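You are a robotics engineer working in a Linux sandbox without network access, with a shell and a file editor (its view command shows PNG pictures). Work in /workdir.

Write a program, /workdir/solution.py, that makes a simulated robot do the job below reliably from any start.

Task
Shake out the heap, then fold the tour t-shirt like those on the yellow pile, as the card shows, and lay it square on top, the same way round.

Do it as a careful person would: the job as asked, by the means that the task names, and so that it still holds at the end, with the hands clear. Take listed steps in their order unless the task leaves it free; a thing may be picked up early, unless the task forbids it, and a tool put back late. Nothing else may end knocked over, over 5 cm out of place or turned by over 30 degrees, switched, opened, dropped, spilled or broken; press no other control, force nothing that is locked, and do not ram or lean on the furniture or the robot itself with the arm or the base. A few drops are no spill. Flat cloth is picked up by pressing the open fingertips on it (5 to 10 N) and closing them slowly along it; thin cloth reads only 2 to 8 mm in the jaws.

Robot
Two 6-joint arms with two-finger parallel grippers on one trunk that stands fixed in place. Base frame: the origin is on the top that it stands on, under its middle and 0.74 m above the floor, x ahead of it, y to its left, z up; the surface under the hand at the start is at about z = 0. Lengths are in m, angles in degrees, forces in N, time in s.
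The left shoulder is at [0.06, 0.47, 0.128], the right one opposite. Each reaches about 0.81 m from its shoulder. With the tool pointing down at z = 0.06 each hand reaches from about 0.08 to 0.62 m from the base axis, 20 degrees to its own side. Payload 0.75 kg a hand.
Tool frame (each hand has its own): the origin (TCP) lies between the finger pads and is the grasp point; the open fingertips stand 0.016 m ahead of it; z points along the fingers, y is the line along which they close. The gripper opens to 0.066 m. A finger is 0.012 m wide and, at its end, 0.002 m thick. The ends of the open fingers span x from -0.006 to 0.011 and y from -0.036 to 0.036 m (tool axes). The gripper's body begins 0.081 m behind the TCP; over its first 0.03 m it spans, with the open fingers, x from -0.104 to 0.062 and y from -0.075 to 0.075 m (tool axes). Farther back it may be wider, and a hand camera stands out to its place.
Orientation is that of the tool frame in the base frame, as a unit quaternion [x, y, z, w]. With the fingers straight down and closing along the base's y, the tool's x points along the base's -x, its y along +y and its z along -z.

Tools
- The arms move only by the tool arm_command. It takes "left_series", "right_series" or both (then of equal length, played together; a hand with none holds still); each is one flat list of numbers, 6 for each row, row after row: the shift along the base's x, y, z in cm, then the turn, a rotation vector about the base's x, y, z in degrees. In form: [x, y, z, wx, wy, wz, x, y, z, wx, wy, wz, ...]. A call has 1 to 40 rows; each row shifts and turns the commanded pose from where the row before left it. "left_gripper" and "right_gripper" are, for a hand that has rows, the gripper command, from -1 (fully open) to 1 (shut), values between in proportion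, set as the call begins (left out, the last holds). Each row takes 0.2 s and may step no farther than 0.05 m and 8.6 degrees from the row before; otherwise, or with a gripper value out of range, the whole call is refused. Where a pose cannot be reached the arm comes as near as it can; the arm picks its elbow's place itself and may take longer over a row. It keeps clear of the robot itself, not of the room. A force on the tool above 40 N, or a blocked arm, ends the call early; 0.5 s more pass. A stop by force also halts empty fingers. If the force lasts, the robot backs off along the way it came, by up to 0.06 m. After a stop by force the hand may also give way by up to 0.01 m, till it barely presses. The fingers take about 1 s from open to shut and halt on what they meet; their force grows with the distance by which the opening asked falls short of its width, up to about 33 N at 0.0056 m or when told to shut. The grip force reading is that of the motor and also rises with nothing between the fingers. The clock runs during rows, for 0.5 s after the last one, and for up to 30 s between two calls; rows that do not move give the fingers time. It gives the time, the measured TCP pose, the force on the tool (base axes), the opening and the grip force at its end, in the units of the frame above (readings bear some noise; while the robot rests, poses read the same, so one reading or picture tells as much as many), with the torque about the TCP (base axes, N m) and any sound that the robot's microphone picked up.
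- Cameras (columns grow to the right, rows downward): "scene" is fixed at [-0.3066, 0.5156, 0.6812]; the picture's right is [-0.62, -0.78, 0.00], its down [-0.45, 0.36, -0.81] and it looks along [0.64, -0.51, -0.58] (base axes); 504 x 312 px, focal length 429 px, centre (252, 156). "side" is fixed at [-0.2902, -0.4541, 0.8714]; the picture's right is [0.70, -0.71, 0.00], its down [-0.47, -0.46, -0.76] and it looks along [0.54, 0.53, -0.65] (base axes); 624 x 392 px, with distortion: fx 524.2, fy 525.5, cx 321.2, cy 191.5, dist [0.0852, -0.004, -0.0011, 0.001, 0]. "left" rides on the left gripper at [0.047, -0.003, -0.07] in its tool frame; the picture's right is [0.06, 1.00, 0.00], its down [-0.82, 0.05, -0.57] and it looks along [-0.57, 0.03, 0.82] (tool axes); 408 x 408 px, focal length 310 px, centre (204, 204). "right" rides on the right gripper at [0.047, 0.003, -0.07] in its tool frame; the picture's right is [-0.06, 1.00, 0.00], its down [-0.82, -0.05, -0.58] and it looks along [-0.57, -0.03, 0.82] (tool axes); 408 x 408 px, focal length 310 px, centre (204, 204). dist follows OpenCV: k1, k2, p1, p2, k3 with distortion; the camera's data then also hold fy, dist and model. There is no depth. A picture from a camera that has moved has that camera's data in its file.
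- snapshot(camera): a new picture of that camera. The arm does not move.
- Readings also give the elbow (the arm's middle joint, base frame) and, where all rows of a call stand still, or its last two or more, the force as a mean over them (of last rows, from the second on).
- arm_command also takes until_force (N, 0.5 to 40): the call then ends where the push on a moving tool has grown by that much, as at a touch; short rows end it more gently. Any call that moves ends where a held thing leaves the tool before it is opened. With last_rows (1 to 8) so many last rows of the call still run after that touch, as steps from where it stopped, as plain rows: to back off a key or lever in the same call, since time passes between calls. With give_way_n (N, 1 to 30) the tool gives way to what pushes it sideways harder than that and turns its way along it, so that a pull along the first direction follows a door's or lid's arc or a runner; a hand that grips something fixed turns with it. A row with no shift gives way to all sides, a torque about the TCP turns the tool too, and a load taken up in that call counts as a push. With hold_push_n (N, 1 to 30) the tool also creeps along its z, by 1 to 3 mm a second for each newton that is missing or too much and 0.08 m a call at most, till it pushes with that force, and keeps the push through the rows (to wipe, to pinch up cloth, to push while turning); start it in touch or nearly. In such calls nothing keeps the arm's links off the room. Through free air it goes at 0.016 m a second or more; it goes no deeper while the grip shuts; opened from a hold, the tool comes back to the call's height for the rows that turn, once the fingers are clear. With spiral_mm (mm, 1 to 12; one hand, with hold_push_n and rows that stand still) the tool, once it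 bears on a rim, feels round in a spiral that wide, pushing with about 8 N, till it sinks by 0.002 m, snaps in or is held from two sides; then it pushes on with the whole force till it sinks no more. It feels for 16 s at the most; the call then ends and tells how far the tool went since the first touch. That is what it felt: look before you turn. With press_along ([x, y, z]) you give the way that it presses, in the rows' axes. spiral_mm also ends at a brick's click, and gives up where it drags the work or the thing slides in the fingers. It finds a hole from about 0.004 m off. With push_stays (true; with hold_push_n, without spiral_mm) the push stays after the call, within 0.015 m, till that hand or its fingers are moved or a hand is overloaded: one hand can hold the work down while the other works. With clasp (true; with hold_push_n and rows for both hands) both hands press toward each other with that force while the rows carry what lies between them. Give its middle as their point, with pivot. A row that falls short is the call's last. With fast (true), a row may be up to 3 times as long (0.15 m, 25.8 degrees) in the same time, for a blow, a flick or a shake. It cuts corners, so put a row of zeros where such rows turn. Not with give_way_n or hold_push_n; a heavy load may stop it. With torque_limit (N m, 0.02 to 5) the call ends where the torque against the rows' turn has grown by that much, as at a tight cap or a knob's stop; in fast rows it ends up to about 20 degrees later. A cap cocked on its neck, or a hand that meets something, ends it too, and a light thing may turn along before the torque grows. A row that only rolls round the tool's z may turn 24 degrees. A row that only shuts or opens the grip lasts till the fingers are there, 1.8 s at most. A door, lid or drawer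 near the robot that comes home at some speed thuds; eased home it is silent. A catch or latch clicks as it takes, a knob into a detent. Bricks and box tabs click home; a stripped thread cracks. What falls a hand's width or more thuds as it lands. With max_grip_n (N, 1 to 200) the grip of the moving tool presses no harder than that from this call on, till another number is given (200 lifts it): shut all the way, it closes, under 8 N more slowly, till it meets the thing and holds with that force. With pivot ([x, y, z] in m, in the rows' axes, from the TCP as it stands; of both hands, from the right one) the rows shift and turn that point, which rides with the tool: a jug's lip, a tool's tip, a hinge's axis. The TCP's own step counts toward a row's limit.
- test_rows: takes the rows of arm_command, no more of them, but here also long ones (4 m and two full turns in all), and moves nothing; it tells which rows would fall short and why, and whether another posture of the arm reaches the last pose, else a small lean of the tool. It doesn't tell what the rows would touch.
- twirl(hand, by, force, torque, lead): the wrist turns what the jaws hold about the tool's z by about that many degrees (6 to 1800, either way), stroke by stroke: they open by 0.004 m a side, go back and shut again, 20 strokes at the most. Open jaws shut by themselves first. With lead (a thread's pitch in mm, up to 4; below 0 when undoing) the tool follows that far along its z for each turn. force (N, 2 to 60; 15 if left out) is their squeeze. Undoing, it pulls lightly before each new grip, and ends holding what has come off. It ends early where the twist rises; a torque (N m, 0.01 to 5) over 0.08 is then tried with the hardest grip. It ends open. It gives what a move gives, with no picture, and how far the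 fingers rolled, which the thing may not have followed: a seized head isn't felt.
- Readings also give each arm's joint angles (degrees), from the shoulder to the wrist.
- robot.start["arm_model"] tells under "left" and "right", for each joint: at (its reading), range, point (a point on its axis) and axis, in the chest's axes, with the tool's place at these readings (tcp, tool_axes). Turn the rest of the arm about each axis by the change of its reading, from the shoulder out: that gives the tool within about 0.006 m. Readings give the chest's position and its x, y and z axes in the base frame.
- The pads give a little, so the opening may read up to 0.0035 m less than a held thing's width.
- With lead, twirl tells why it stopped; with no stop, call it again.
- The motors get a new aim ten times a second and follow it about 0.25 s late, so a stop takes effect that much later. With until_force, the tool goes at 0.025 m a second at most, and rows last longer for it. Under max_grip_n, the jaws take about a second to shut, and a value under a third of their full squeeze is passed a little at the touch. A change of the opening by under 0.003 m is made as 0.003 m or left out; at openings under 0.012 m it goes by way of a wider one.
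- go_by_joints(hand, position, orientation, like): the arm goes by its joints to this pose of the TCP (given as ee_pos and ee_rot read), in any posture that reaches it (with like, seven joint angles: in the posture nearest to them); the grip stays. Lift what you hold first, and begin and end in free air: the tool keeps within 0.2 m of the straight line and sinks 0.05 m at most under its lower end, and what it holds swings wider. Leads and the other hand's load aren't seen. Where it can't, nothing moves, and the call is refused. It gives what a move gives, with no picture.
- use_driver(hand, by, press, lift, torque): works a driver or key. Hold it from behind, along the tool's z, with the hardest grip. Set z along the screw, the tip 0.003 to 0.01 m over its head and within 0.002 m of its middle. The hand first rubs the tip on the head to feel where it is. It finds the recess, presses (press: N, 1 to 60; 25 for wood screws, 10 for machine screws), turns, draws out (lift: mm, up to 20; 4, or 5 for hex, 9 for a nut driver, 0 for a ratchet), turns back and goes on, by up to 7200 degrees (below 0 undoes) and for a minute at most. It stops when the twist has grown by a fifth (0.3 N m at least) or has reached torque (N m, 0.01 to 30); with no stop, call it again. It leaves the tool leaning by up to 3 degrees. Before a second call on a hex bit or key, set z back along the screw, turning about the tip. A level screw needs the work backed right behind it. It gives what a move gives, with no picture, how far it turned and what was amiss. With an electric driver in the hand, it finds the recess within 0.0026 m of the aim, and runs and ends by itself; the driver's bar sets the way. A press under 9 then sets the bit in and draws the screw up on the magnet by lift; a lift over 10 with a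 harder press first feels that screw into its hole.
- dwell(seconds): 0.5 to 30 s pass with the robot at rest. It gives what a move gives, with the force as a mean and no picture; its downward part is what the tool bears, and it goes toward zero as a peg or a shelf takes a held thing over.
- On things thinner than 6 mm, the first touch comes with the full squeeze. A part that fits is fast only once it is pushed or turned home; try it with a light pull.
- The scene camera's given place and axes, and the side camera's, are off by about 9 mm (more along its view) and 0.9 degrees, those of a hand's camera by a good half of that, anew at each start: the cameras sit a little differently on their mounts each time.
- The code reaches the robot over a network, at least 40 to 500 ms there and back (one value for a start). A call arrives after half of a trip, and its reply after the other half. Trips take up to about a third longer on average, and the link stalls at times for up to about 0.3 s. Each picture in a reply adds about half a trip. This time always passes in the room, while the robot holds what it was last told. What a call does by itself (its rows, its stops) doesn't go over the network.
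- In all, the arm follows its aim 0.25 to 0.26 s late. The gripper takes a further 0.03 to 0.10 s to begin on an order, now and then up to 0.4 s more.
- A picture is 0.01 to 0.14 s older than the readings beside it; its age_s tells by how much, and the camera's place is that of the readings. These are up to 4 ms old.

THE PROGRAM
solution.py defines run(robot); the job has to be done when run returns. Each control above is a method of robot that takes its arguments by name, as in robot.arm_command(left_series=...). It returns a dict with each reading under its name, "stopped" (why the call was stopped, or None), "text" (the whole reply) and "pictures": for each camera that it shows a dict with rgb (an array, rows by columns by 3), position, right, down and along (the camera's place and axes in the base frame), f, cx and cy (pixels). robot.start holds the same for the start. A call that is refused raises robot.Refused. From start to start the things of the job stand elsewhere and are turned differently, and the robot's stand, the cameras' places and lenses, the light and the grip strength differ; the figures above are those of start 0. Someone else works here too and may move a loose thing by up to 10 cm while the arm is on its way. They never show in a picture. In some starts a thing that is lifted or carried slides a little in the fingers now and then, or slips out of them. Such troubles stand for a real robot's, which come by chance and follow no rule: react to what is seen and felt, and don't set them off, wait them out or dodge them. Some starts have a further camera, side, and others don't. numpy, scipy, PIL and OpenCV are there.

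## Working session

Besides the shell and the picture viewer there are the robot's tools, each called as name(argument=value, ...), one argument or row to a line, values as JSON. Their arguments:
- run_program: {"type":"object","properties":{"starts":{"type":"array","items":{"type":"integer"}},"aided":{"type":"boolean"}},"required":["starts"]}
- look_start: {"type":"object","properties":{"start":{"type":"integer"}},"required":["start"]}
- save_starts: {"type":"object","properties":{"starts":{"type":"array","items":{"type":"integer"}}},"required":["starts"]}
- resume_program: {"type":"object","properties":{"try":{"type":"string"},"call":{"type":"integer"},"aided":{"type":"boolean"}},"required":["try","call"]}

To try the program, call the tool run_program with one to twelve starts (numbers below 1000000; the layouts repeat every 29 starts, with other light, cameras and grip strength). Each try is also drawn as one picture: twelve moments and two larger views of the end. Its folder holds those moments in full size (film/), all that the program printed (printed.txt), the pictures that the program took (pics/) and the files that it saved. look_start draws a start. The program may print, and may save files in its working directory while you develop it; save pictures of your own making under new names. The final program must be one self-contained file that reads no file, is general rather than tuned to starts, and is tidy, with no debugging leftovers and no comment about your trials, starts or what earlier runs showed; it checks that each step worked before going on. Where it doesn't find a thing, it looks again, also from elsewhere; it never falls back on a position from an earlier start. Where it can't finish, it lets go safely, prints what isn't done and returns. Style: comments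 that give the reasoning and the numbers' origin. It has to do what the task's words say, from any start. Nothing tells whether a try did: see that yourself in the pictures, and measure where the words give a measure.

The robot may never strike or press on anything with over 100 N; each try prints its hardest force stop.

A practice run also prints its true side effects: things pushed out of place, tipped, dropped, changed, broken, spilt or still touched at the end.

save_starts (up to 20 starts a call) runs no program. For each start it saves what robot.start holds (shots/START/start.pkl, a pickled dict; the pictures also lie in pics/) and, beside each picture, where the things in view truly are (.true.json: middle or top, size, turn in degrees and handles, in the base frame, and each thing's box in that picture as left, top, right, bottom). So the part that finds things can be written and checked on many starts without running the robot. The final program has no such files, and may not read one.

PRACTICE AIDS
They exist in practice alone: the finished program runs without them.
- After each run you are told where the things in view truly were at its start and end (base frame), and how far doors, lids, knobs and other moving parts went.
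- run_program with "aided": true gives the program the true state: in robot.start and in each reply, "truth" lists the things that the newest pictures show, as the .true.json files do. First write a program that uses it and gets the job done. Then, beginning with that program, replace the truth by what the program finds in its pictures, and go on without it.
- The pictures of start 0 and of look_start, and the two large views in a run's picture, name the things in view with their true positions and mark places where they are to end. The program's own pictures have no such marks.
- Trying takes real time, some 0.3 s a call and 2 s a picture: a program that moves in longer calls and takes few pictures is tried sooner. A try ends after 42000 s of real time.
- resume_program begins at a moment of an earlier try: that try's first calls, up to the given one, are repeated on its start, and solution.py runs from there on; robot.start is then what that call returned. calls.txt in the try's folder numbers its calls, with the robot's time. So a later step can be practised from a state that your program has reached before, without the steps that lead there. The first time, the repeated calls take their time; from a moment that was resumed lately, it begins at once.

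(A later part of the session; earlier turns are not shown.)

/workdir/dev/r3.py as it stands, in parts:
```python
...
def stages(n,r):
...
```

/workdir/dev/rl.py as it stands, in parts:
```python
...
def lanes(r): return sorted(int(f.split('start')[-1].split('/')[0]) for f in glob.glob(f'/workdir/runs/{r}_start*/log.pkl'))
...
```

```bash
cd /workdir; cat src/74_fold.py src/76_stack.py src/78_run.py; cat dev/goE.py dev/build.py dev/tryB.py
```

```text
# ----------------------------------------------------------------- folding

TAPER = 0.020       # each side is folded in this much more at the hem, where a narrow flap would spring back
SIDE_LOOP = {"right": -0.005, "left": 0.01}   # cloth that a fold's rounding takes up
STRIP_EDGE, BUNDLE_EDGE = 0.005, 0.01       # the heights at which the folded edges are seen
FOLD_LEAN = 45      # fingers that point back lay the cloth that they hold down forward
HEM_SHORT = 0.02    # the hem is laid this far below the collar, which leaves the shoulders bare for the next pinch
HEM_GRIP, HEM_END = 0.026, 0.022        # how far inside the hem it is pinched, and how high it is let go
COLLAR_Y = 0.11     # the right hand can pinch the bundle upright up to here
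DRAG_HEIGHT, DRAG_LOSS = 0.2, 0.074     # dragged from so high, the sagging strip spans so much less than its length
SLACK = 0.0


class Folder:
    """Folds the flat shirt as the card shows: the sides with the sleeves in, then the hem to the collar."""

    def __init__(self, job):
        self.job, self.arms, self.hands = job, job.arms, job.hands
        self.half = job.table.pile.width / 2

    def half_at(self, v):
        """Half the width that the strip is to have so far from the hem."""
        return self.half - TAPER * (1 - v / 0.455)

    def fold_side(self, guess, side):
        """Take hem corner and sleeve tip, draw them out, and carry them in an arc to their mirror images in the fold."""
        hands, seen = self.hands, Spread(self.job.look(), guess)
        lie = seen.lie
        if min(seen.showing[h, side] for h in HANDS) < 0.2:
            raise Trouble("a corner of the shirt does not show")
        hands.pinch({h: seen.spot(h, side, lie.way) for h in HANDS})
        first, ways, normal = {}, {}, unit((0.455, -TAPER))
        for hand in HANDS:
            # The tip that is seen lies 5 mm inside the pattern's, as the cloth's corners are rounded.
            # One that lies farther in may be slack or tucked under, so it is drawn out part of the way.
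            due = 0.6 * (CORNER[hand] - 0.005 * OUTWARD[hand]) + 0.4 * lie.local(seen.tips[hand, side]) * (side, 1)
            first[hand] = hands.held[hand] + lie.place(due * (side, 1)) - seen.tips[hand, side]
            inner = due - CORNER_GRIP * OUTWARD[hand]
            mirrored = inner - normal * (2 * (inner - (self.half_at(0), 0)) @ normal - SIDE_LOOP[hand])
            ways[hand] = lie.place(mirrored * (side, 1)) - first[hand]
        move = self.arms.move()
        for angle in np.linspace(0, np.pi, 10):
            # A half circle would be 0.5 of the way high; a lower arc leaves slack, so the body is not dragged.
            made = (1 - np.cos(angle)) / 2
            move.to({h: hands.carrying(h, first[h] + made * way, 0.012 + 0.004 * made + 0.36 * length(way) * np.sin(angle),
                                       -2 * made * hands.skew(h, lie.way), -unit(way) * FOLD_LEAN * made)
                     for h, way in ways.items()}, rows=1 if angle else 2)
        move.run()
        hands.check(*HANDS)
        return lie

    def fold_sides(self, lie):
        """The near side goes first: drawing it out takes up what slack the laying has left."""
        near = retried(lambda _: self.fold_side(lie, -1))
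        seen = Spread(self.job.look(), near)
        u, v = seen.lie.local(seen.patch.points).T
        if any(abs(np.min(u[abs(v - at_v) < 0.04], initial=0) + self.half_at(at_v)) > 0.04 for at_v in (0.1, 0.25, 0.4)):
            raise Trouble("the first side is not folded along its line")
        return retried(lambda _: self.fold_side(seen.lie, 1))

    def strip(self, way):
        """The shirt with both sides in; its upper half will show, and its lower half has to fit under that."""
        strip = Oblong(self.job.look(STRIP_EDGE), way)
        spare = 2 * self.half - strip.widths
        if abs(strip.length - SHIRT_LENGTH) > 0.025 or abs(spare[5:].min()) > 0.016 + SLACK or spare.min() < -0.016 - SLACK or spare[5:].max() > 0.04 + SLACK:
            raise Trouble("the sides are not folded to the pile's width")
        return strip

    def collar_goal(self, lie):
        """Where along the strip the collar is to be drawn: toward the right arm, as far as the pile allows."""
        table = self.job.table
        v = SHIRT_LENGTH - (lie.place((0, SHIRT_LENGTH))[1] - COLLAR_Y) / lie.axes[1, 1]
        across = np.linspace(-self.half, self.half, 9)
        while v < SHIRT_LENGTH / 2 and sample(table.space, lie.place(
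                np.c_[across, np.full(9, v - table.pile.length - 0.012)])).min() < 0:
            v += 0.005
        return v

    def collar_found(self, strip, guess):
        """The middle of the strip's collar end after it has been dragged, as the fixed cameras see it."""
        edge = strip.lie.local(strip.patch.edge) - (0, strip.length)
        end = Outline(edge[edge[:, 1] > -0.08][::2], (strip.patch.normals @ strip.lie.axes)[edge[:, 1] > -0.08][::2])
        patch = self.job.shirt_in(self.job.eyes.snap(*self.job.eyes.fixed), STRIP_EDGE + 0.002)
        found = end.refined(guess, patch)
        return found.origin if end.agreement(found, patch).mean() > 0.2 else guess.origin

    def fold_hem(self, way):
        """Draw the strip back by its hem till the right hand can reach the collar, then fold it in half."""
        hands, strip = self.hands, self.strip(way)
        lie, across = strip.lie, strip.widths[0] / 2 - 0.026
        spots = {h: edge_spot(lie.place((side * across, strip.ends_at(side * across)[0])), lie.way + 180, HEM_GRIP, 0.002)
                 for h, side in zip(HANDS, (-1, 1))}
        hands.pinch(spots)

        def pair(v, z, leans=(0.0, 0.0)):
            return hands.pair(lie.place((0, v)), lie.way + 90, 2 * across, z, leans=leans)

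        top = self.collar_goal(lie)
        back = top - (strip.length - HEM_GRIP) + DRAG_LOSS
        move = self.arms.move().to(pair(0.01, 0.06), CALM).to(pair(0.3 * back, 0.85 * DRAG_HEIGHT), CALM)
        move.to(pair(back, DRAG_HEIGHT), CALM).run()
        hands.check(*HANDS)
        # The dragged strip lies along the line from the hands to the collar, where v begins from now on.
        collar = self.collar_found(strip, Lie(lie.place((0, top)), lie.way))
        lie = Lie(collar, heading(collar - lie.place((0, back))))
        fold, last = -strip.length / 2, -HEM_SHORT - HEM_GRIP
        leans = np.array([backward_lean(h, at(lie.place((side * across, last)), HEM_END), lie.way, FOLD_LEAN)
                          for h, side in zip(HANDS, (-1, 1))])
        move = self.arms.move().to(pair(fold, 0.185), CALM)
        for angle in np.linspace(0, np.pi / 2, 8)[1:]:
            # The powers flatten the quarter circle, which leaves slack, so the fold is not dragged.
            move.to(pair(fold + (last - fold) * np.sin(angle)**1.3, HEM_END + (0.185 - HEM_END) * np.cos(angle)**1.3,
                         leans * np.sin(angle)), rows=1)
        move.run()
        hands.check(*HANDS)
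        hands.let_go(sweep=at(0.03 * lie.axes[:, 1], 0))
        return lie.way
# ---------------------------------------------------------------- stacking

BUNDLE_U = 0.062        # the bundle is held beside the collar, so far from its middle line
HEM_DEPTHS = (0.033, 0.042, 0.026)      # how much of the hem the pinch takes, try by try
BOTH_HALVES = 0.005     # the jaws read up to 4.5 mm on one half of the bundle, and 6 mm or more on both
SHRINK = 0.021          # lifting evens out the two halves, which shortens the bundle by so much
STACK_END = 0.03


class Stacker:
    """Lays the folded shirt on the pile, and checks how it lies there."""

    def __init__(self, job):
        self.job, self.arms, self.hands = job, job.arms, job.hands
        self.lifted = False     # whether the shirt has been on its way to the pile

    def lift(self, lie, size, grip):
        """Pinch both halves at the collar end, size from the fold; returns the move that lifts them."""
        hands, pile, hanging = self.hands, self.job.table.pile, size - grip
        opening = np.clip(grip - 0.014, 0.04, 0.06)
        spots = {h: Step(lie.place((side * BUNDLE_U, hanging)), lie.way, opening, range(-40, 41, 10), 0.001, 0.0065)
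                 for h, side in zip(HANDS, (1, -1))}
        hands.pinch(bound_for(spots, {h: pile.lie.place((side * BUNDLE_U, 0.07)) for h, side in zip(HANDS, (-1, 1))}))
        if min(map(self.arms.width, HANDS)) < BOTH_HALVES:
            raise Missed("a hand has only one half of the bundle")
        self.lifted = True
        move = self.arms.move()
        # Going back toward the fold while rising peels the bundle off without dragging it.
        for share, z in ((1.05, 0.05), (0.7, 0.7 * hanging), (0.35, hanging + 0.09)):
            move.to(hands.pair(lie.place((0, share * hanging)), lie.way - 90, 2 * BUNDLE_U, z), CALM)
        return move

    def over_pile(self, v, z, lean=FOLD_LEAN, sags=(0.0, 0.0)):
        pile = self.job.table.pile
        return self.hands.pair(pile.lie.place((0, v)), pile.lie.way + 90, 2 * BUNDLE_U, pile.height + z + np.mean(sags),
                               sags[0] - sags[1], leans=-lean * pile.lie.axes[:, 1])

    def lay(self, move, size, hanging):
        """Set the hanging bundle down fold first and go on toward the pile's collar, which brings the print up."""
        # Setting the fold down a little too far back leaves the last bit to be drawn straight.
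        first, last = -size / 2 - 0.013, hanging - size / 2
        move.to(self.over_pile(0.08, hanging + 0.06, 0), CALM).to(self.over_pile(first, hanging + 0.04), CALM).run()
        self.hands.check(*HANDS)
        self.hanging()
        # From hands that are not level the bundle would hang askew.
        sags = [self.arms.sag(h) for h in HANDS]
        move = self.arms.move().to(self.over_pile(first, hanging + 0.04, sags=sags), rows=1).wait(2 * ROW)
        move.to(self.over_pile(first, hanging - 0.015, sags=sags), rows=2)
        for made in np.linspace(0, 1, 9)[1:]:
            z = STACK_END + (hanging - 0.015 - STACK_END) * (1 - made)**0.9
            move.to(self.over_pile(first + made * (last - first), z, sags=sags), rows=1)
        move.run()
        self.hands.check(*HANDS)
        self.hands.let_go()

    def hanging(self):
        pass

    def carry(self, way, depth):
        """Take the bundle from the table to the pile."""
        bundle, pile = Oblong(self.job.look(BUNDLE_EDGE), way), self.job.table.pile
        size = np.mean([bundle.ends_at(side * BUNDLE_U)[1] for side in (1, -1)])
        if abs(size - SHRINK - pile.length) > 0.02 + SLACK or abs(bundle.widths.max() - pile.width) > 0.02 + SLACK:
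            raise Trouble("the folded shirt is not of the pile's size")
        self.job.check_pile()
        # The hem's place follows from the bundle's length; the fold's rounding takes up 1 cm.
        grip = np.clip(2 * size - SHIRT_LENGTH + 0.01, 0.015, 0.06) + depth
        self.lay(self.lift(bundle.lie, size, grip), size - SHRINK, size - grip)

    def misses(self):
        """How far the print is from that of the pile, how much higher, and how far each side stands out."""
        pile = self.job.table.pile
        pictures, label = self.job.print_near(pile.lie.origin)
        if label is None:
            raise Trouble("the print does not show on top")
        uv = pile.lie.local(self.job.eyes.top(pictures, (label[2] + pile.height) / 2).cloth_at(label).points)
        offset = pile.lie.local(label[:2]) - (0, pile.length / 2 - SHIRT_LENGTH + PRINT[1])
        return offset, label[2] - pile.height, np.r_[-uv.min(axis=0), uv.max(axis=0)] - np.tile((pile.width / 2, pile.length / 2), 2)

    def stack(self, way):
        retried(lambda depth: self.carry(way, depth), HEM_DEPTHS)
        offset, thickness, out = self.misses()
        if abs(offset).max() > 0.018 or out.max() > 0.018 or thickness > 0.04:
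            raise Trouble("the shirt does not lie square on the pile")
# -------------------------------------------------------------- all in turn

MOST_FAILURES = 8


def work(job):
    """Spread, fold and stack the shirt, beginning again from what is seen whenever a step fails."""
    job.survey()
    spreader, stacker, failures = Spreader(job), Stacker(job), 0
    while True:
        try:
            # After a failure the shirt may lie on the pile and hide its print.
            if failures and not job.check_pile() and (stacker.lifted or not job.beside_pile(job.overview())):
                stacker.lifted = False
                spreader.stretch(retried(lambda _: spreader.take_back()))
            stacker.lifted = False
            lie, folder = spreader.spread(), Folder(job)
            way = folder.fold_sides(lie).way
            return stacker.stack(retried(lambda _: folder.fold_hem(way)))
        except Trouble as trouble:
            job.troubled(trouble)
            failures += 1
            job.check_time()
            if failures == MOST_FAILURES:
                raise
W_={'HEM_END':.03,'HEM_GRIP':.032}; LO={'STACK_END':.022}
LANES={29:{},57:W_,34:LO,36:{**W_,**LO},39:{},41:W_,42:LO,43:{**W_,**LO},45:{},46:W_,49:LO,54:{**W_,**LO}}
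def mm(x): return (np.asarray(x)*1e3).round().astype(int).tolist()
def after(cls,name,fn,before=None):
    f=getattr(cls,name)
    def w(s,*a,**k):
        if before: before(s,*a)
        r=f(s,*a,**k)
        if fn: fn(s,r,*a)
        return r
    setattr(cls,name,w)
def watch(J,R):
    """notes and extra pictures"""
    H,A,E=J.hands,J.arms,J.eyes; pinch,let_go=H.pinch,H.let_go; J.stage='spread'; J.why=0; tr=lambda:R.truth.get('tour t-shirt')
    def stage(n): return lambda *a:setattr(J,'stage',n if isinstance(n,str) else n(*a))
    def pinch2(spots):
        if J.why: R.note('say',J.why); J.why=0
        R.note('spots',spots={h:vars(s) for h,s in spots.items()})
        try: pinch(spots)
        finally: R.note('pinch',w={h:A.width(h) for h in spots},pose=dict(A.pose))
        if J.stage in('hem','stack','mend'): E.snap(*spots)
    def let_go2(hs=HANDS,sweep=None):
        if any(A.holds(h) for h in HANDS):
            R.note('release',w={h:A.width(h) for h in HANDS},pose=dict(A.pose))
            if J.stage in('hem','stack','mend'): E.snap(*HANDS,*E.fixed)
        let_go(hs,sweep)
    H.pinch,H.let_go=pinch2,let_go2
    def looked(s,r,*a):
        if J.fresh:
            if J.stage!='spread': E.snap(*E.fixed)
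            R.note('look',J.stage,truth=tr())
    after(Job,'overview',looked,lambda s,*a:setattr(J,'fresh',J.last_look[0] is not A.reply))
    after(Job,'look_past_right_hand',lambda *a:R.note('look','keep',truth=tr()))
    def surveyed(*a):
        p=J.table.pile; R.note('cal',fit=J.fit,errors=A.calibration.errors,wood=E.wood)
        R.note('pile',origin=p.lie.origin,way=p.lie.way,size=(p.width,p.length,p.height),label=p.label,layout=(J.table.layout.origin,J.table.layout.way),truth=dict(R.truth),space=J.table.space.astype(np.float16))
    after(Job,'survey',surveyed)
    after(Job,'print_near',lambda s,r,*a:R.note('label',label=r[1],n=len(r[0])))
    after(Job,'check_pile',lambda s,r:R.note('say','pile%d'%r))
    after(Job,'troubled',lambda s,r,x:(R.note('trouble',text=str(x)),setattr(J,'stage','spread')))
    after(Spread,'__init__',lambda s,*a:R.note('spread',matched=s.matched,rec=s.recognised,up=s.face_up,lie=(s.lie.origin,s.lie.way),area=area(s.patch.mask),showing=s.showing,flat=s.roughness()<1,rough=s.roughness()))
    after(Oblong,'__init__',lambda s,*a:(R.note('lie',lie=(s.lie.origin,s.lie.way),size=s.length,widths=s.widths),R.note('say','O%d%s'%(s.length*1e3,mm(s.widths[::4])))))
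    for k in('by_a_side','by_a_sleeve','by_a_tip','take_back'): after(Spreader,k,None,lambda *a,k=k:setattr(J,'why',k[5:]))
    after(Spreader,'trail',lambda s,r,*a:(R.note('look','trail',truth=tr(),held=s.laid[0]),R.note('say','%d'%(1e3*length(r.inner-s.laid[0])))))
    after(Folder,'fold_side',stage(lambda s,r,g,side:'side%d'%side))
    after(Folder,'strip',stage('hem'))
    after(Folder,'collar_found',lambda s,r,st,g:(R.note('look','drag',truth=tr(),pose=dict(A.pose),collar=r,guess=g.origin),R.note('say','c%s'%mm(g.local(r)))))
    after(Stacker,'lift',None,stage('stack'))
    after(Spreader,'lay_by_ends',None,lambda s,a:R.note('say','ENDS%d'%(a*1e3)))
    after(Arms,'in_reach',lambda s,r,*a:r or R.note('say','nr'))
    after(Stacker,'hanging',lambda *a:(E.snap(*E.fixed),R.note('look','hang',truth=tr(),pose=dict(A.pose),w={h:A.width(h) for h in HANDS})))
    f=Stacker.misses
    def misses(s):
        try: r=f(s)
        except Trouble as x:
            if STOP: raise TimeoutError(str(x))
            raise
        finally: E.snap(*E.fixed); R.note('look','end',truth=tr(),all=dict(R.truth))
        R.note('say','off%s th%d out%s'%(mm(r[0]),r[1]*1e3,mm(r[2])))
        if STOP: raise TimeoutError('stacked')
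        return r
    Stacker.misses=misses
    def step(s,seen):
        if R.t>TMAX: raise TimeoutError('tmax')
    after(Spreader,'step',None,step)
STOP,TMAX,SLACK=True,300,.012
def job(R):
    J=Job(R); watch(J,R)
    try: work(J); R.note('say','DONE')
    except (Trouble,TimeoutError) as x: R.note('say','END '+str(x))
def run(robot):
    import traceback
    cv2.setNumThreads(1)
    R=Logged(robot); R.until=time.time()+165*60; V=LANES.get(int(os.getcwd().split('start')[-1].split('_')[0]),{}); globals().update(V); R.note('variant',V=V)
    try: job(R)
    except Exception: R.note('error',text=traceback.format_exc())
# usage: build.py runfile  -> solution.py (dev build)
import glob,sys
s=''.join(open(f).read()+'\n\n' for f in sorted(glob.glob('/workdir/src/[1-8]*.py')))
s+=open('/workdir/dev/logged.py').read()+''.join(open('/workdir/dev/'+f).read() for f in sys.argv[1:])
s='import os\nos.environ.setdefault("OPENBLAS_NUM_THREADS","1")\n'+s
open('/workdir/solution.py','w').write(s); compile(s,'s','exec')
# tryB.py gofile "[starts]" : the dev runner on the stand-in
from ex import *
import lib
def one(n):
    exec(open(sys.argv[1]).read(),vars(lib)); F=Fake(n%29,n//29); params(F,np.random.default_rng(n)); R=Logged(F,'/tmp/f%d.pkl'%n); vars(lib).update(lib.LANES.get(n,{})); lib.BOTH_HALVES=0
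    try: lib.job(R)
    except Exception: R.note('error',text=traceback.format_exc())
    print(n,F.warn,flush=True)
with mp.Pool(2,maxtasksperchild=1) as p: p.map(one,eval(sys.argv[2]),1)
```

```bash
cd /workdir/dev; cat lib.py ex.py logged.py r26.py rl.py; ls; ls ../runs | sed 's/_start.*//' | sort | uniq -c
```

```text
import os
os.environ.setdefault('OPENBLAS_NUM_THREADS','1')
import glob,pickle,json,sys,time
for _f in sorted(glob.glob('/workdir/src/[1-8]*.py')): exec(compile(open(_f).read(),_f,'exec'))
np.set_printoptions(precision=3,suppress=True,linewidth=220)
sys.path.insert(0,'/workdir/dev')
from m import mont
exec(open('/workdir/dev/logged.py').read())
"""Experiment helpers on the stand-in."""
from fake import *
from cloth import quick
import traceback,multiprocessing as mp
Calibration.fit=lambda s,P:(0,0)
def flatness(c):
    """rms and max miss of the sheet from its best rigid flat place; face (+1 print up)"""
    x=c.x.astype(float); best=None
    for up in (1,-1):
        u=c.uv*[up,1]; w=np.ones(c.N)
        for _ in range(8):
            mu,mx=np.average(u,0,w),np.average(x[:,:2],0,w); H=((u-mu)*w[:,None]).T@(x[:,:2]-mx); a=np.degrees(np.arctan2(H[0,1]-H[1,0],H[0,0]+H[1,1]))
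            L=Lie(mx-rz(a)[:2,:2]@mu,a+90); d=length(L.place(u)-x[:,:2]); w=1/(1+(d/.01)**2)
        if best is None or w.sum()>best[0]: best=(w.sum(),(d>.015).mean(),d.max(),up,L)
    return best[1:]
def shot(F,txt,size=230):
    im=quick(F.c,centre=(.27,.15,0),sc=size*1.35,size=size); cv2.putText(im,txt,(2,12),0,.42,(255,255,255),1); return im
def fastjob(F,cls=None):
    """A job with the table known without a survey."""
    J=(cls or Job)(F); J.eyes.wood={k:np.log((122*F.cast[k][1]+6)/(80*F.cast[k][2]+6)) for k in F.cast}
    p=Pile.__new__(Pile); p.lie=Lie(F.pile[0],F.pile[1]+90); p.width,p.length,p.height=.205,.23,.04; p.label=at(p.lie.place((0,-.032)),.04)
    T=Top.__new__(Top); T.yellow=np.zeros(MAP_SHAPE,bool); x,y=GRID[...,0],GRID[...,1]; q=(GRID-F.card[0])@rz(F.card[1])[:2,:2]
    T.seen=(x>-.08)&(x<.72)&(y<.55)&(length(GRID)>.047)&(length(GRID-[.06,.47])>.1)&~((abs(q[...,0])<.21)&(q[...,1]>-.0965))
    J.table=Table(p,T); J.arms.room=J.table.room; return J
def pool(fn,args,cols,size=230,out='a'):
    def show(r): mont([i for o in r for i in o],'/workdir/view/%s.jpg'%out,cols,size)
    with mp.Pool(2,maxtasksperchild=4) as p: r=p.map(fn,args,1)
    show(r); return r
import copy
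def freeze(F,J):
    c=F.c; memo={id(c):c,id(F.st):F.st,id(F.woodtex):F.woodtex,id(J.table):J.table,id(J.arms.room):J.arms.room,id(F.start):F.start}
    return copy.deepcopy((F,J),memo),c.x.copy(),c.V.np.copy(),c.BOX.np.copy(),c.PR.np.copy()
def thaw(S):
    (F,J),x,v,b,p=S; (F,J),*_=freeze(F,J); F.c.x[:]=x; F.c.V.np[:]=v; F.c.BOX.np[:]=b; F.c.PR.np[:]=p; F.c.nb=0; return F,J
def params(F,rng):
    F.c.PR.np[:5]=9.81*rng.uniform(.012,.018)**3,rng.uniform(.35,.7),rng.uniform(.35,.8),np.exp(rng.uniform(np.log(.4),np.log(5))),rng.uniform(.015,.06)
OUT={'H':-45,'S':13}
def key(lie,kind,side,inset):
    uv=(HEM if kind=='H' else SLEEVE)-toward(OUT[kind])*inset; d=toward(OUT[kind])*[side,1]
    return lie.place(uv*[side,1]),heading(lie.axes@d)
def es(fn,x0,sig,gens,pop,reps,tag):
    """fn((x,seed)) -> cost"""
    rng=np.random.default_rng(1); x=np.array(x0,float); s=np.array(sig,float); s0=s.copy()
    with mp.Pool(2) as p:
        for g in range(gens):
            Z=rng.normal(size=(pop//2,len(x))); Z=np.vstack([Z,-Z,0*Z[:1]]); X=x+Z*s
            C=np.reshape(p.map(fn,[(y,g*reps+r) for y in X for r in range(reps)],reps),(len(X),reps)).mean(1); k=np.argsort(C)[:pop//3]; w=np.log(len(k)+.5)-np.log(np.arange(1,len(k)+1)); w/=w.sum()
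            x=x+(w@Z[k])*s; s=np.maximum(s*np.sqrt(.8+.2*(w@Z[k]**2)),.25*s0)
            print(g,'mean %.3f med %.3f best %.3f'%(C[-1],np.median(C),C.min()),x.round(3).tolist(),flush=True)
import os,pickle,time
class Logged:
    """Wraps the robot: every call goes to log.pkl (a stream of pickles)."""
    def __init__(s,robot,path='log.pkl'):
        s.r=robot; s.start=robot.start; s.Refused=robot.Refused; s.f=open(path,'wb'); s.truth={}; s.t=0; s.until=1e18; s.put('start',{},robot.start)
    def put(s,kind,args,r):
        s.t=r.get('time_s',s.t); r=dict(r)
        for t in r.get('truth') or []:
            k=t['name']
            if not(k.startswith('folded') and t['centre'][2]<.02): s.truth[k]=t
        r['pictures']={k:{**p,'rgb':cv2.imencode('.jpg',np.ascontiguousarray(p['rgb']),[1,98,cv2.IMWRITE_JPEG_SAMPLING_FACTOR,cv2.IMWRITE_JPEG_SAMPLING_FACTOR_444])[1]} for k,p in (r.get('pictures') or {}).items()}
        pickle.dump((kind,s.t,time.time(),args,r),s.f); s.f.flush()
    def note(s,*a,**k):
        pickle.dump(('note',s.t,time.time(),a,k),s.f); s.f.flush()
    def __getattr__(s,name):
        fn=getattr(s.r,name)
        def call(**k):
            if time.time()>s.until: raise TimeoutError('wall')
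            r=fn(**k); s.put(name,k,r); return r
        return call
def read_log(path):
    f=open(path,'rb'); o=[]
    while True:
        try: e=pickle.load(f)
        except Exception: return o
        if e[0]!='note':
            for p in e[4]['pictures'].values(): p['rgb']=cv2.imdecode(p['rgb'],1)
        o.append(e)
# r26.py round "[starts]" [t0 t1]: all looks of the spreading
from r5 import *
ims=[]; r=sys.argv[1]; t0,t1=map(float,sys.argv[3:5]) if len(sys.argv)>3 else (0,1e9)
for n in eval(sys.argv[2]):
    for s in stages(n,r):
        if s['stage'] not in('spread','keep','trail') or not t0<=s['t']<=t1: continue
        im,q=topview(s,(.58,.55,-.06,-.17),res=.0022)
        if 'lie' in s: cv2.polylines(im,[np.array([q(p) for p in s['lie'].place(SHIRT.corners)])],True,(255,255,255) if s['rep']['rec'] else (0,0,0),1)
        cv2.putText(im,'%d %s t%.0f %.2f'%(n,s['stage'][0],s['t'],s['tr']['lies_open'] if s['tr'] else 0),(3,18),0,.6,(255,255,255),2); ims.append(im)
print(len(ims)); mont(ims,'/workdir/view/a.jpg',6,290)
from lib import *
def L(n,r='007'): return read_log(f'/workdir/runs/{r}_start{n}/log.pkl' if r[0]=='0' else f'/tmp/{r}{n}.pkl')
def lanes(r): return sorted(int(f.split('start')[-1].split('/')[0]) for f in glob.glob(f'/workdir/runs/{r}_start*/log.pkl'))
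if __name__=='__main__':
  for n in eval(sys.argv[2]) if len(sys.argv)>2 else lanes(sys.argv[1]):
    G=L(n,sys.argv[1]); o=['== %d wall %.0f min sim %.0f:'%(n,(G[-1][2]-G[0][2])/60,G[-1][1])]
    for k,t,w,a,r in G:
        if k!='note':
            if r.get('stopped'): o.append('STOP(%s)'%r['stopped'][:40])
            if 'out of reach' in r.get('text',''): o.append('REACH')
            continue
        if a[0]=='cal': o.append('cal(%d,%.2f)'%(r['fit'][0],r['fit'][1]*1e3))
        if a[0]=='pinch': o.append('%.0f:P[%s]'%(t,' '.join('%s%.1f'%(h[0],r['w'][h]*1e3) for h in r['w'])))
        if a[0]=='look' and r['truth'] and a[1] not in('trail','hang','drag'): o.append('L[%s %.2f]'%(a[1][:5] if a[1]!='spread' else '',r['truth'].get('lies_open',-1)))
        if a[0]=='spread': o.append('m%.2f%s%s'%(r['matched'],'^' if r['up'] else '','r%.1f'%r['rough'] if r.get('rough',9)<3 else ''))
        if a[0]=='trouble': o.append('T(%s)'%r['text'][:40])
        if a[0]=='say': o.append(str(a[1]))
        if a[0]=='error': o.append('|'.join(r['text'].strip().split('\n')[-4:]))
    print(*o)
ba0.py
ba1.py
build.py
cal_run.py
card.py
cloth.py
cmp.py
col.py
cov.py
cov2.py
crop.py
d1.py
d2.py
dims.py
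ds.py
dur.py
e1.py
ex.py
f1.py
f2.py
f3.py
fake.py
g1.py
goA.py
goB.py
goC.py
goD.py
goE.py
goS.py
hang.py
jit.py
k1.py
kin.py
lay.py
lib.py
logged.py
m.py
many.py
mkstate.py
mont.py
o1.py
o2.py
o3.py
p1.py
p2.py
p3.py
p4.py
p5.py
pick.py
pile0.py
pile1.py
prof.py
q.py
q2.py
q3.py
q4.py
r1.py
r10.py
r11.py
r12.py
r13.py
r14.py
r15.py
r16.py
r17.py
r2.py
r20.py
r21.py
r22.py
r23.py
r24.py
r25.py
r26.py
r27.py
r28.py
r3.py
r4.py
r5.py
r6.py
r7.py
r8.py
r9.py
rl.py
runA.py
s1.py
sag.py
sheet.py
st.py
surv.py
sv.py
t1.py
t2.py
t3.py
t4.py
t5.py
tips.py
top.py
tops.py
tryA.py
tryB.py
x0.py
x1.py
x2.py
x3.py
xe.py
xh.py
xh2.py
xt.py
xt2.py
xv.py
xw.py
zoom.py
      1 003
      1 004
      1 005
     12 006
     12 007
      6 008
     12 009
     12 010
     12 011
      1 012
      1 013
      1 014
      1 015
      1 016
      1 017
      1 018
      1 019
      2 020
     12 021
```

```bash
cd /workdir/dev; cat r5.py; python3 rl.py 021; cat f1.py
```

```text
# r5.py round "[starts]" : results of side lays (raw top views)
from r3 import *
def topview(s,box=(.62,.53,-.06,-.17),res=.001,z=.004,marks=True):
    x1,y1,x0,y0=box; sh=(int((x1-x0)/res),int((y1-y0)/res)); G=np.stack(np.meshgrid(x1-res*np.arange(sh[0]),y1-res*np.arange(sh[1]),indexing='ij'),-1); tot=np.zeros(sh,np.float32)+1e-9; im=np.zeros(sh+(3,),np.float32)
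    for p in s['P']:
        if p.name not in HANDS: continue
        f=lambda a:p.onto(a,np.array([x1,y1,z]),(0,-res,0),(-res,0,0),sh); ex=yellowness(p.rgb)-s['wood'][p.name]
        w=(f(shrink(ex>-.11,3).astype(np.float32))>.99)+1e-4*(f(np.ones(ex.shape,np.float32))>.99); w=w*np.exp(-12*length(G-p.pos[:2])/p.pos[2])*1e6
        wood=np.median(p.rgb[abs(ex)<.04][:,0]) if (abs(ex)<.04).any() else 150
        im+=w[...,None]*f(p.rgb)*(165/wood); tot+=w
    im=(im/tot[...,None])[...,::-1].clip(0,255).astype(np.uint8).copy(); q=lambda p:(int(round((y1-p[1])/res)),int(round((x1-p[0])/res)))
    if marks and s['tr'] and 'own_corners' in s['tr']:
        for i,c in enumerate(s['tr']['own_corners']+[s['tr']['neck']]): cv2.circle(im,q(c),3,[(0,0,255),(255,0,255),(255,0,0),(255,255,0),(255,255,255)][i],-1)
    if marks:
        for sp in s.get('spots',{}).values(): a,b=tipsof(sp); cv2.line(im,q(a),q(b),(0,160,0),2)
    return im,q
if __name__=='__main__':
    ims=[]
    for n in eval(sys.argv[2]):
        for s in stages(n,sys.argv[1]):
            if s['stage']=='spread' and 'rep' in s and eval(sys.argv[3],{'o':s['tr']['lies_open'],'t':s['t']}):
                im,q=topview(s,res=.0015); cv2.putText(im,'%d t%.0f %.2f'%(n,s['t'],s['tr']['lies_open']),(3,18),0,.7,(255,255,255),2); ims.append(im)
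    print(len(ims)); c=int(sys.argv[4]); mont(ims,'/workdir/view/a.jpg',c,min(450,int(2000/c)))
== 29 wall 165 min sim 330: cal(1325,0.30) L[ 0.17] m0.23 31:P[l8.9] 227 52:P[l3.3] 529 65:P[r3.0] ENDS570 L[keep 0.61] m0.47 nr nr 86:P[l2.2] ENDS542 L[ 0.54] m0.40 m0.40 tip 107:P[l2.2] 449 123:P[l2.2] 491 136:P[r2.2] ENDS570 L[keep 0.61] m0.32 L[ 0.61] m0.50 tip 163:P[l2.2] 488 176:P[r3.0] ENDS570 L[keep 0.53] m0.41 197:P[l2.2] ENDS542 L[ 0.50] m0.43 m0.43 tip 220:P[l2.2] 379 236:P[l3.3] 447 251:P[l3.0] 444 264:P[r3.7] ENDS570 L[keep 0.53] m0.32 L[ 0.53] m0.36 sleeve 289:P[l3.3] 483 304:P[l3.7] 461 320:P[l3.7] 424 330:P[r33.7] END wall
== 34 wall 120 min sim 223: cal(1616,0.27) L[ 0.17] m0.19 25:P[l8.1] 242 44:P[l1.6] 509 57:P[r2.9] ENDS570 L[keep 0.61] m0.61 75:P[l2.3] L[ 0.84] m0.85^ side 101:P[l2.3 r2.0] L[ 0.92] m0.78^ side 123:P[l2.5 r2.0] L[ 0.95] m1.19r0.8 m1.19r0.8 146:P[l2.5 r2.3] L[side- 0.72] m0.84 m0.84 161:P[l2.7 r2.3] L[side1 0.49] O477[173, 189, 205] 177:P[l3.1 r2.9] c[6, -7] L[hem 0.26] O245[193, 201, 203] pile1 202:P[l8.1 r7.2] L[end 0.25] off[6, -10] th31 out[1, 22, 13, -7] END stacked
== 36 wall 160 min sim 368: cal(1635,0.33) L[ 0.17] m0.18 38:P[l8.2] 264 55:P[l2.0] 494 69:P[r2.7] ENDS570 L[keep 0.67] m0.51^ 92:P[l2.4] L[ 0.86] m0.71r2.7 side 118:P[l2.6 r2.4] L[ 0.87] m0.75r2.2 side 144:P[l2.6 r2.4] L[ 0.89] m0.93r2.4 side 170:P[l2.6 r2.4] L[ 0.86] m0.75 side 196:P[l2.7 r2.4] L[ 0.90] m0.95r2.5 side 222:P[l1.9 r2.4] L[ 0.90] m1.09r2.6 side 248:P[l2.4 r2.6] L[ 0.95] m1.08r0.9 m1.08r0.9 274:P[l2.2 r2.0] L[side- 0.72] m0.79 m0.79 292:P[l3.1 r3.1] L[side1 0.47] O459[173, 189, 206] 313:P[l4.1 r3.7] c[-2, -21] L[hem 0.26] O238[193, 195, 203] pile1 348:P[l7.1 r5.3] L[end 0.23] off[5, 2] th47 out[0, 6, 0, -9] END stacked
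== 39 wall 108 min sim 209: cal(1661,0.29) L[ 0.17] m0.19 29:P[l8.7] 261 49:P[l5.8] 514 62:P[r1.9] ENDS570 L[keep 0.60] m0.54^ 82:P[l2.5] L[ 0.90] m0.98r1.5 side 106:P[l2.5 r1.8] L[ 0.95] m1.08r0.7 m1.08r0.7 130:P[l2.1 r2.4] L[side- 0.73] m0.68 m0.68 146:P[l2.5 r1.8] L[side1 0.50] O474[180, 195, 213] 164:P[l3.4 r3.6] c[-3, -2] L[hem 0.28] O244[203, 207, 210] pile1 192:P[l9.0 r8.7] L[end 0.26] off[9, -1] th36 out[-1, 8, 21, -7] END stacked
== 41 wall 19 min sim 30: cal(1658,0.28) L[ 0.17] m0.20 30:P[l8.6]
== 42 wall 165 min sim 346: cal(1425,0.31) L[ 0.17] m0.16 26:P[l9.7] 246 40:P[l2.2] 499 53:P[r2.2] ENDS570 L[keep 0.46] m0.73 L[ 0.46] m0.72 tip 77:P[l2.2] 514 90:P[r2.2] ENDS570 L[keep 0.57] m0.39^ 109:P[l2.2] ENDS542 L[ 0.57] m0.33 m0.33 sleeve 130:P[l3.6] 461 144:P[l3.2] 512 157:P[r2.2] ENDS570 L[keep 0.55] m0.44^ 176:P[l2.5] L[ 0.91] m0.95r1.9 side 198:P[l2.5 r2.5] L[ 0.91] m0.93r2.9 side 220:P[l2.5 r3.6] L[ 0.91] m0.89r2.7 side 243:P[l2.5 r2.5] L[ 0.97] m1.13^r0.7 side 267:P[l2.2 r2.2] L[ 0.94] m1.05r1.6 side 290:P[l2.5 r1.8] L[ 0.96] m1.16r0.5 m1.16r0.5 312:P[l2.2 r2.5] L[side- 0.74] m0.69 m0.69 327:P[l2.9 r1.8] L[side1 0.49] O478[183, 191, 199] 343:P[l2.5 r3.2] END wall
== 43 wall 168 min sim 304: cal(1495,0.41) L[ 0.17] m0.17 22:P[l9.0] 211 46:P[l7.6] 518 58:P[r2.3] ENDS570 L[keep 0.54] m0.48 76:P[l2.1] ENDS542 L[ 0.54] m0.33 m0.33 sleeve 94:P[l1.8] 473 113:P[l3.9] 487 125:P[r2.3] ENDS570 L[keep 0.61] m0.34 143:P[l2.3] L[ 0.67] m0.38 tip 166:P[l2.1] 456 183:P[l2.1] 503 195:P[r2.3] ENDS570 L[keep 0.52] m0.41 L[ 0.52] m0.33 tip 218:P[l2.1] 465 237:P[l6.2] 489 249:P[r2.3] ENDS570 L[keep 0.53] m0.38 271:P[l2.3] L[ 0.71] m0.61^ sleeve 297:P[l2.8] END wall
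== 45 wall 143 min sim 296: cal(1732,0.26) L[ 0.17] m0.19 36:P[l8.5] 265 53:P[l2.1] 518 67:P[r2.5] ENDS570 L[keep 0.62] m0.51^ 89:P[l2.3] L[ 0.88] m0.77r2.1 side 114:P[l2.3 r1.6] L[ 0.89] m0.87r1.7 side 140:P[l2.3 r3.0] L[ 0.97] m1.08r0.5 m1.08r0.6 169:P[l2.3 r2.3] L[side- 0.74] m0.73 m0.73 187:P[l2.5 r2.5] L[side1 0.51] O474[186, 190, 214] 207:P[l3.5 r2.5] c[-1, -4] L[hem 0.27] O241[200, 207, 216] pile1 245:P[l4.8 r5.3] L[stack 0.27] O235[199, 212, 212] pile1 271:P[l6.7 r6.2] L[end 0.27] off[-4, -5] th36 out[9, 2, 6, -2] END stacked
== 46 wall 166 min sim 334: cal(1565,0.33) L[ 0.17] m0.17 40:P[l7.4] 226 57:P[l2.3] 507 72:P[r2.2] ENDS570 L[keep 0.49] m0.42 L[ 0.49] m0.41 tip 104:P[l2.2] 462 122:P[l4.7] 420 143:P[l0.0] T(a pinch came up empty) L[ 0.32] m0.28 158:P[l9.8] 193 175:P[l2.8] 455 193:P[l2.4] 465 210:P[l3.1] 423 229:P[r6.0] ENDS570 L[keep 0.57] m0.45^ 253:P[l2.5] ENDS542 REACH L[ 0.60] m0.40 m0.40 sleeve 284:P[l3.0] 474 301:P[l3.0] 489 315:P[r2.2] ENDS570 END wall
== 49 wall 159 min sim 322: cal(1608,0.28) L[ 0.17] m0.19 27:P[l9.0] 213 42:P[l2.0] 501 55:P[r2.2] ENDS570 L[keep 0.56] m0.46 75:P[l2.0] ENDS542 REACH REACH REACH L[ 0.33] m0.19 m0.19 nr nr nr nr nr nr nr tip nr nr nr nr nr nr nr 100:P[l0.0] T(a pinch came up empty) L[ 0.34] m0.18 nr nr nr nr nr nr nr nr nr nr nr nr nr nr nr nr nr nr nr nr nr nr nr nr nr nr nr nr nr nr nr nr nr 116:P[l0.0] L[ 0.34] nr nr nr nr nr nr nr nr nr nr nr nr nr nr nr nr nr nr nr nr nr nr nr nr nr nr nr nr nr nr nr nr nr nr nr nr nr nr nr nr nr nr nr nr nr STOP(stopped in row 8 (right hand): the force) 129:P[l66.0] L[ 0.34] nr nr nr nr nr nr nr nr nr nr nr nr nr nr nr nr nr nr 143:P[l9.0] REACH T(the shirt is not in sight) REACH REACH pile1 L[ 0.22] m0.18 166:P[l9.0] STOP(stopped in row 34 (left hand): the force) T(stopped in row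 34 (left hand): the force) pile1 L[ 0.22] m0.23 190:P[l10.0] 270 205:P[l3.0] 489 218:P[r2.8] ENDS570 L[keep 0.71] m0.77 237:P[l2.4] L[ 0.92] m1.17^r2.2 side 260:P[l2.0 r2.2] L[ 0.93] m1.09^r1.9 side 283:P[l2.0 r2.0] L[ 0.94] m1.12^r1.9 side 305:P[l3.2 r2.2] L[ 0.92] m1.08r2.1 END tmax
== 54 wall 164 min sim 353: cal(1528,0.30) L[ 0.17] m0.25 31:P[l8.8] 211 51:P[l3.6] 505 65:P[r2.2] ENDS570 L[keep 0.60] m0.61 85:P[l2.8] ENDS542 L[ 0.65] m0.58 109:P[l2.0 r2.8] L[ 0.90] m0.89^ side 132:P[l2.4 r3.6] L[ 0.86] m0.72 side 155:P[l2.6 r3.2] L[ 0.89] m0.84r1.8 side 178:P[l2.4 r3.2] L[ 0.92] m0.98r1.2 side 202:P[l2.4 r3.2] L[ 0.93] m1.14r1.0 m1.14r1.0 226:P[l2.4 r2.4] L[side- 0.72] m0.70 m0.70 243:P[l2.2 r3.2] L[side1 0.48] O469[169, 182, 201] 263:P[l4.4 r3.2] c[-24, -20] L[hem 0.25] O233[187, 203, 202] pile1 295:P[l2.6 r7.8] L[stack 0.25] O229[186, 203, 198] pile1 319:P[l3.6 r8.4] L[stack 0.24] O221[186, 204, 197] pile1 STOP(stopped in row 1 (left hand): the held t) 343:P[l4.4 r4.0] T(a hand has only one half of the bundle) pile1 L[ 0.23] m0.29 END tmax
== 57 wall 162 min sim 336: cal(1555,0.23) L[ 0.17] m0.21 24:P[l9.1] 222 38:P[l1.8] 526 50:P[r1.8] ENDS570 L[keep 0.59] m0.46 70:P[l2.8] ENDS542 L[ 0.62] m0.43 m0.43 tip 91:P[l2.1] 450 105:P[l2.8] 478 120:P[l2.4] 520 132:P[r2.4] ENDS570 L[keep 0.52] m0.34 150:P[l3.2] ENDS542 L[ 0.53] m0.40 m0.40 tip 169:P[l2.1] 458 184:P[l3.2] 502 196:P[r2.4] ENDS570 L[keep 0.62] m0.50^ 215:P[l1.8] L[ 0.84] m0.65 side 237:P[l2.4 r2.4] L[ 0.90] m0.95r1.6 side 259:P[l2.4 r1.8] L[ 0.94] m1.05r1.1 side 286:P[l2.4 r2.1] L[ 0.97] m0.96r0.5 m0.97r0.5 312:P[l0.0 r2.1] L[ 0.99] m0.95r0.9 325:P[l1.4 r2.1] STOP(stopped in row 10 (left hand): the held ) T(stopped in row 10 (left hand): the held ) pile1 L[ 0.80] m0.71 END tmax
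from ex import *
import lib
lib.BOTH_HALVES=0
def one(a):
    n,V=a if isinstance(a,tuple) else (a,{}); old={k:getattr(lib,k) for k in V}; vars(lib).update(V)
    F=Fake(n%29,n//29,aided=False,flat=((.27,-.05),90,1)); J=fastjob(F); L=J.table.layout; F.c.flat(L.origin,L.way,-1); F.c.run(20); params(F,np.random.default_rng(n)); D=Folder(J); S=Stacker(J); ims=[]; log=[]; I=lambda x:(np.array(x)*1e3).round().astype(int).tolist()
    def rec(t): ims.append(cv2.resize(quick(F.c,centre=(*F.c.x[:,:2].mean(0),0),sc=420,size=240),(240,240))); cv2.putText(ims[-1],'%d %s'%(n,t),(2,12),0,.42,(255,255,255),1)
    pin=J.hands.pinch
    def pin2(sp):
        rec(''); pin(sp); log.append('/'.join('%.0f,%.0f'%(J.hands.skew(h,sp[h].outward-90),length(J.arms.pose[h][3:5])) for h in sp))
    J.hands.pinch=pin2
    def strip(way): s=Oblong(J.look(.005),way); log.append(I(s.widths[::4])); J.table.pile.width=s.widths.max(); return s
    D.strip=strip
    def fin(): F.idle(.5); x=J.table.pile.lie.local(F.c.x[:,:2])*1e3; rec('u %.0f %.0f v %.0f %.0f z %.0f'%(x[:,0].min(),x[:,0].max(),x[:,1].min(),x[:,1].max(),F.c.x[:,2].max()*1e3)); m=S.misses(); log.append([I(x) for x in m]); return m
    try:
        way=D.fold_hem(D.fold_sides(Spread(J.look()).lie).way); b=Oblong(J.look(.01),way); x=b.lie.local(F.c.x[:,:2]); log.append('len %.0f hem %.0f'%(b.length*1e3,1e3*(x[F.c.uv[:,1]<.001,1].mean()-b.length)))
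        J.table.pile.width=b.widths.max(); lib.SLACK=.03; S.carry(way,.033); fin()
    except Exception as x: log.append([l.strip() for l in traceback.format_exc().split('\n')[-4:]] if not isinstance(x,Trouble) else x); rec('err')
    print(n,'t%.0f'%F.t,{k:v for k,v in F.warn.items()},*log,flush=True); vars(lib).update(old); return (ims+[ims[0]*0]*5)[:5]
if __name__=='__main__': pool(one,eval(sys.argv[1]),10,190)
```

```bash
cd /workdir/dev; cat r3.py; python3 - <<'E'
from r5 import *
for r in ('009','010','011','021'):
    for n in lanes(r):
        S=stages(n,r)
        print(r,n,' '.join(s['stage'][:2] for s in S))
print(S[2].keys(), S[2]['tr'])
E
```

```text
# r3.py round "[starts]" : fold stages with lies and spots
from rl import *
def tipsof(sp):
    if 'xy' in sp: d=toward(sp['closing'])*sp['opening']/2; return sp['xy']-d,sp['xy']+d
    if 'tips' in sp: return sp['tips']
    return sp['inner'],sp['inner']+toward(sp['outward'])*sp['opening']
def stages(n,r):
    G=L(n,r); C=Calibration(['left','right','scene','side']); out=[]; P=[]; sp=None
    for k,t,w,a,rep in G:
        if k=='note' and a[0]=='cal': C.errors=rep['errors']; wood=rep['wood']
        if k=='arm_command': P=[]
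        if k=='snapshot': P.append(C.correct(Picture(a['camera'],rep['pictures'][a['camera']])))
        if k=='note' and a[0]=='look': out.append(dict(stage=a[1],t=t,P=list(P),tr=rep.get('truth'),wood=wood))
        if k=='note' and a[0] in('spread','lie') and out: out[-1]['lie']=Lie(*rep['lie']); out[-1]['rep']=rep
        if k=='note' and a[0]=='spots' and out: out[-1].setdefault('spots',rep['spots']); sp=rep['spots']
        if k=='note' and a[0]=='pinch' and out and 'spots' in out[-1] and out[-1]['spots'] is sp and 'xy' not in list(sp.values())[0]:
            for h in sp:
                p=rep['pose'][h]; R=axes_of(h,p); c=p[:3]+R@[.002,0,TIP]; sp[h]['tips']=[(c+k*R[:,1]*sp[h]['opening']/2)[:2] for k in(-1,1)]
    return out
def draw(n,s,z=.005,k=1):
    T=Top([(p,yellowness(p.rgb)-s['wood'][p.name]) for p in s['P'] if p.name in HANDS],z); im=cv2.resize(T.rgb[...,::-1].clip(0,255).astype(np.uint8),None,fx=k,fy=k,interpolation=cv2.INTER_CUBIC); q=lambda p:tuple(((map_cell(p)+.5)*k-.5).round().astype(int).tolist())
    if 'lie' in s: cv2.line(im,q(s['lie'].place((-.1,0))),q(s['lie'].place((.1,0))),(255,255,255)); cv2.line(im,q(s['lie'].origin),q(s['lie'].place((0,.472 if s['stage']!='hem' else -.23))),(255,255,255))
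    for sp in s.get('spots',{}).values(): a,b=tipsof(sp); cv2.line(im,q(a),q(b),(0,200,0),2)
    if s['tr'] and 'own_corners' in s['tr']:
        for i,c in enumerate(s['tr']['own_corners']+[s['tr']['neck']]): cv2.circle(im,q(c),2,[(0,0,255),(255,0,255),(255,0,0),(255,255,0),(255,255,255)][i],-1)
    im=(im[70*k:400*k,90*k:470*k] if s['stage']!='end' else im[220*k:430*k,350*k:592*k]).copy(); cv2.putText(im,'%d %s t%.0f'%(n,s['stage'],s['t']),(3,14),0,.5,(255,255,255),1); return im
if __name__=='__main__':
    rows=[]
    for n in eval(sys.argv[2]):
        S=stages(n,sys.argv[1]); i=[j for j,s in enumerate(S) if s['stage']!='spread']
        if i: rows.append([draw(n,s,.045 if s['stage']=='end' else .005) for s in S[i[0]-1:][:6]])
    k=max(map(len,rows)); mont([i for r in rows for i in (r+[r[0]*0]*k)[:k]],'/workdir/view/a.jpg',k,min(330,int(2000/k*330/380)))
009 0 sp sp sp sp sp sp si si he en
009 1 sp sp sp sp sp sp sp
009 2 sp sp sp sp sp si si si he en
009 3 sp sp sp sp sp sp sp sp
009 5 sp sp sp sp sp sp
009 6 sp sp sp sp sp sp sp sp
009 8 sp sp sp sp sp sp sp sp
009 11 sp sp sp sp sp sp sp
009 18 sp sp sp sp sp sp
009 21 sp sp sp sp sp sp si si he en
009 23 sp sp sp sp sp sp sp
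009 28 sp sp sp sp sp sp sp
010 0 sp ke sp ke sp ke sp ke sp ke sp ke sp
010 1 sp ke sp sp si si dr he ha en
010 2 sp ke sp ke sp ke sp sp sp si si dr he ha en
010 3 sp ke sp sp sp sp sp sp si si sp
010 5 sp ke sp ke sp ke sp ke sp ke sp ke sp
010 6 sp ke sp ke sp ke sp ke sp sp ke sp
010 8 sp ke sp ke sp si si dr he ha en
010 11 sp ke sp sp sp sp sp si si dr he ha en
010 18 sp ke sp sp sp sp si si sp ke sp ke sp
010 21 sp ke sp ke sp sp si si sp ke sp ke sp
010 23 sp ke sp ke sp ke sp ke sp sp sp si si sp
010 28 sp ke sp sp sp si si sp sp ke sp ke sp
011 0 sp tr tr ke sp tr tr tr ke sp tr ke sp tr ke sp tr ke sp tr
011 1 sp tr tr tr ke sp sp si si dr he st ha en tr
011 2 sp tr tr tr ke sp tr tr ke sp sp sp sp si si dr he st
011 3 sp tr tr ke sp tr ke sp sp sp sp sp tr tr ke
011 4 sp tr tr ke sp tr ke sp sp si si dr he st
011 6 sp tr tr tr tr ke sp sp sp si si he sp sp sp sp
011 8 sp tr tr ke sp sp tr ke sp sp si si dr he st st ha en
011 11 sp tr tr ke sp sp sp si si dr he st st sp
011 18 sp tr tr tr ke sp tr ke sp tr tr tr ke sp tr tr tr ke sp
011 21 sp tr tr ke sp tr ke sp sp si si dr he st ha en tr
011 23 sp tr tr ke sp tr ke sp si si dr he st st ha en
011 28 sp tr tr ke sp tr ke sp tr ke sp tr tr tr ke sp tr tr tr ke sp
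021 29 sp tr tr ke sp tr tr ke sp tr ke sp tr tr tr ke sp tr tr tr
021 34 sp tr tr ke sp sp sp si si dr he ha en
021 36 sp tr tr ke sp sp sp sp sp sp sp si si dr he ha en
021 39 sp tr tr ke sp sp si si dr he ha en
021 41 sp
021 42 sp tr tr ke sp tr ke sp tr tr ke sp sp sp sp sp sp si si
021 43 sp tr tr ke sp tr tr ke sp tr tr ke sp tr tr ke sp
021 45 sp tr tr ke sp sp sp si si dr he st ha en
021 46 sp tr tr ke sp tr tr sp tr tr tr tr ke sp tr tr
021 49 sp tr tr ke sp sp sp sp sp sp tr tr ke sp sp sp sp
021 54 sp tr tr ke sp sp sp sp sp sp si si dr he st st sp
021 57 sp tr tr ke sp tr tr tr ke sp tr tr ke sp sp sp sp sp sp
dict_keys(['stage', 't', 'P', 'tr', 'wood', 'spots']) {'name': 'tour t-shirt', 'centre': [0.352, 0.236, 0.013], 'corners': [[0.42, 0.018, 0.005], [0.367, 0.561, 0.023], [0.357, 0.566, 0.026], [0.274, 0.035, 0.018]], 'top_z': 0.047, 'own_corners': [[0.357, 0.566, 0.026], [0.297, 0.264, 0.001], [0.41, 0.015, 0.007], [0.424, 0.19, 0.001]], 'lies_open': 0.39, 'neck': [0.299, 0.095, 0.002]}
```

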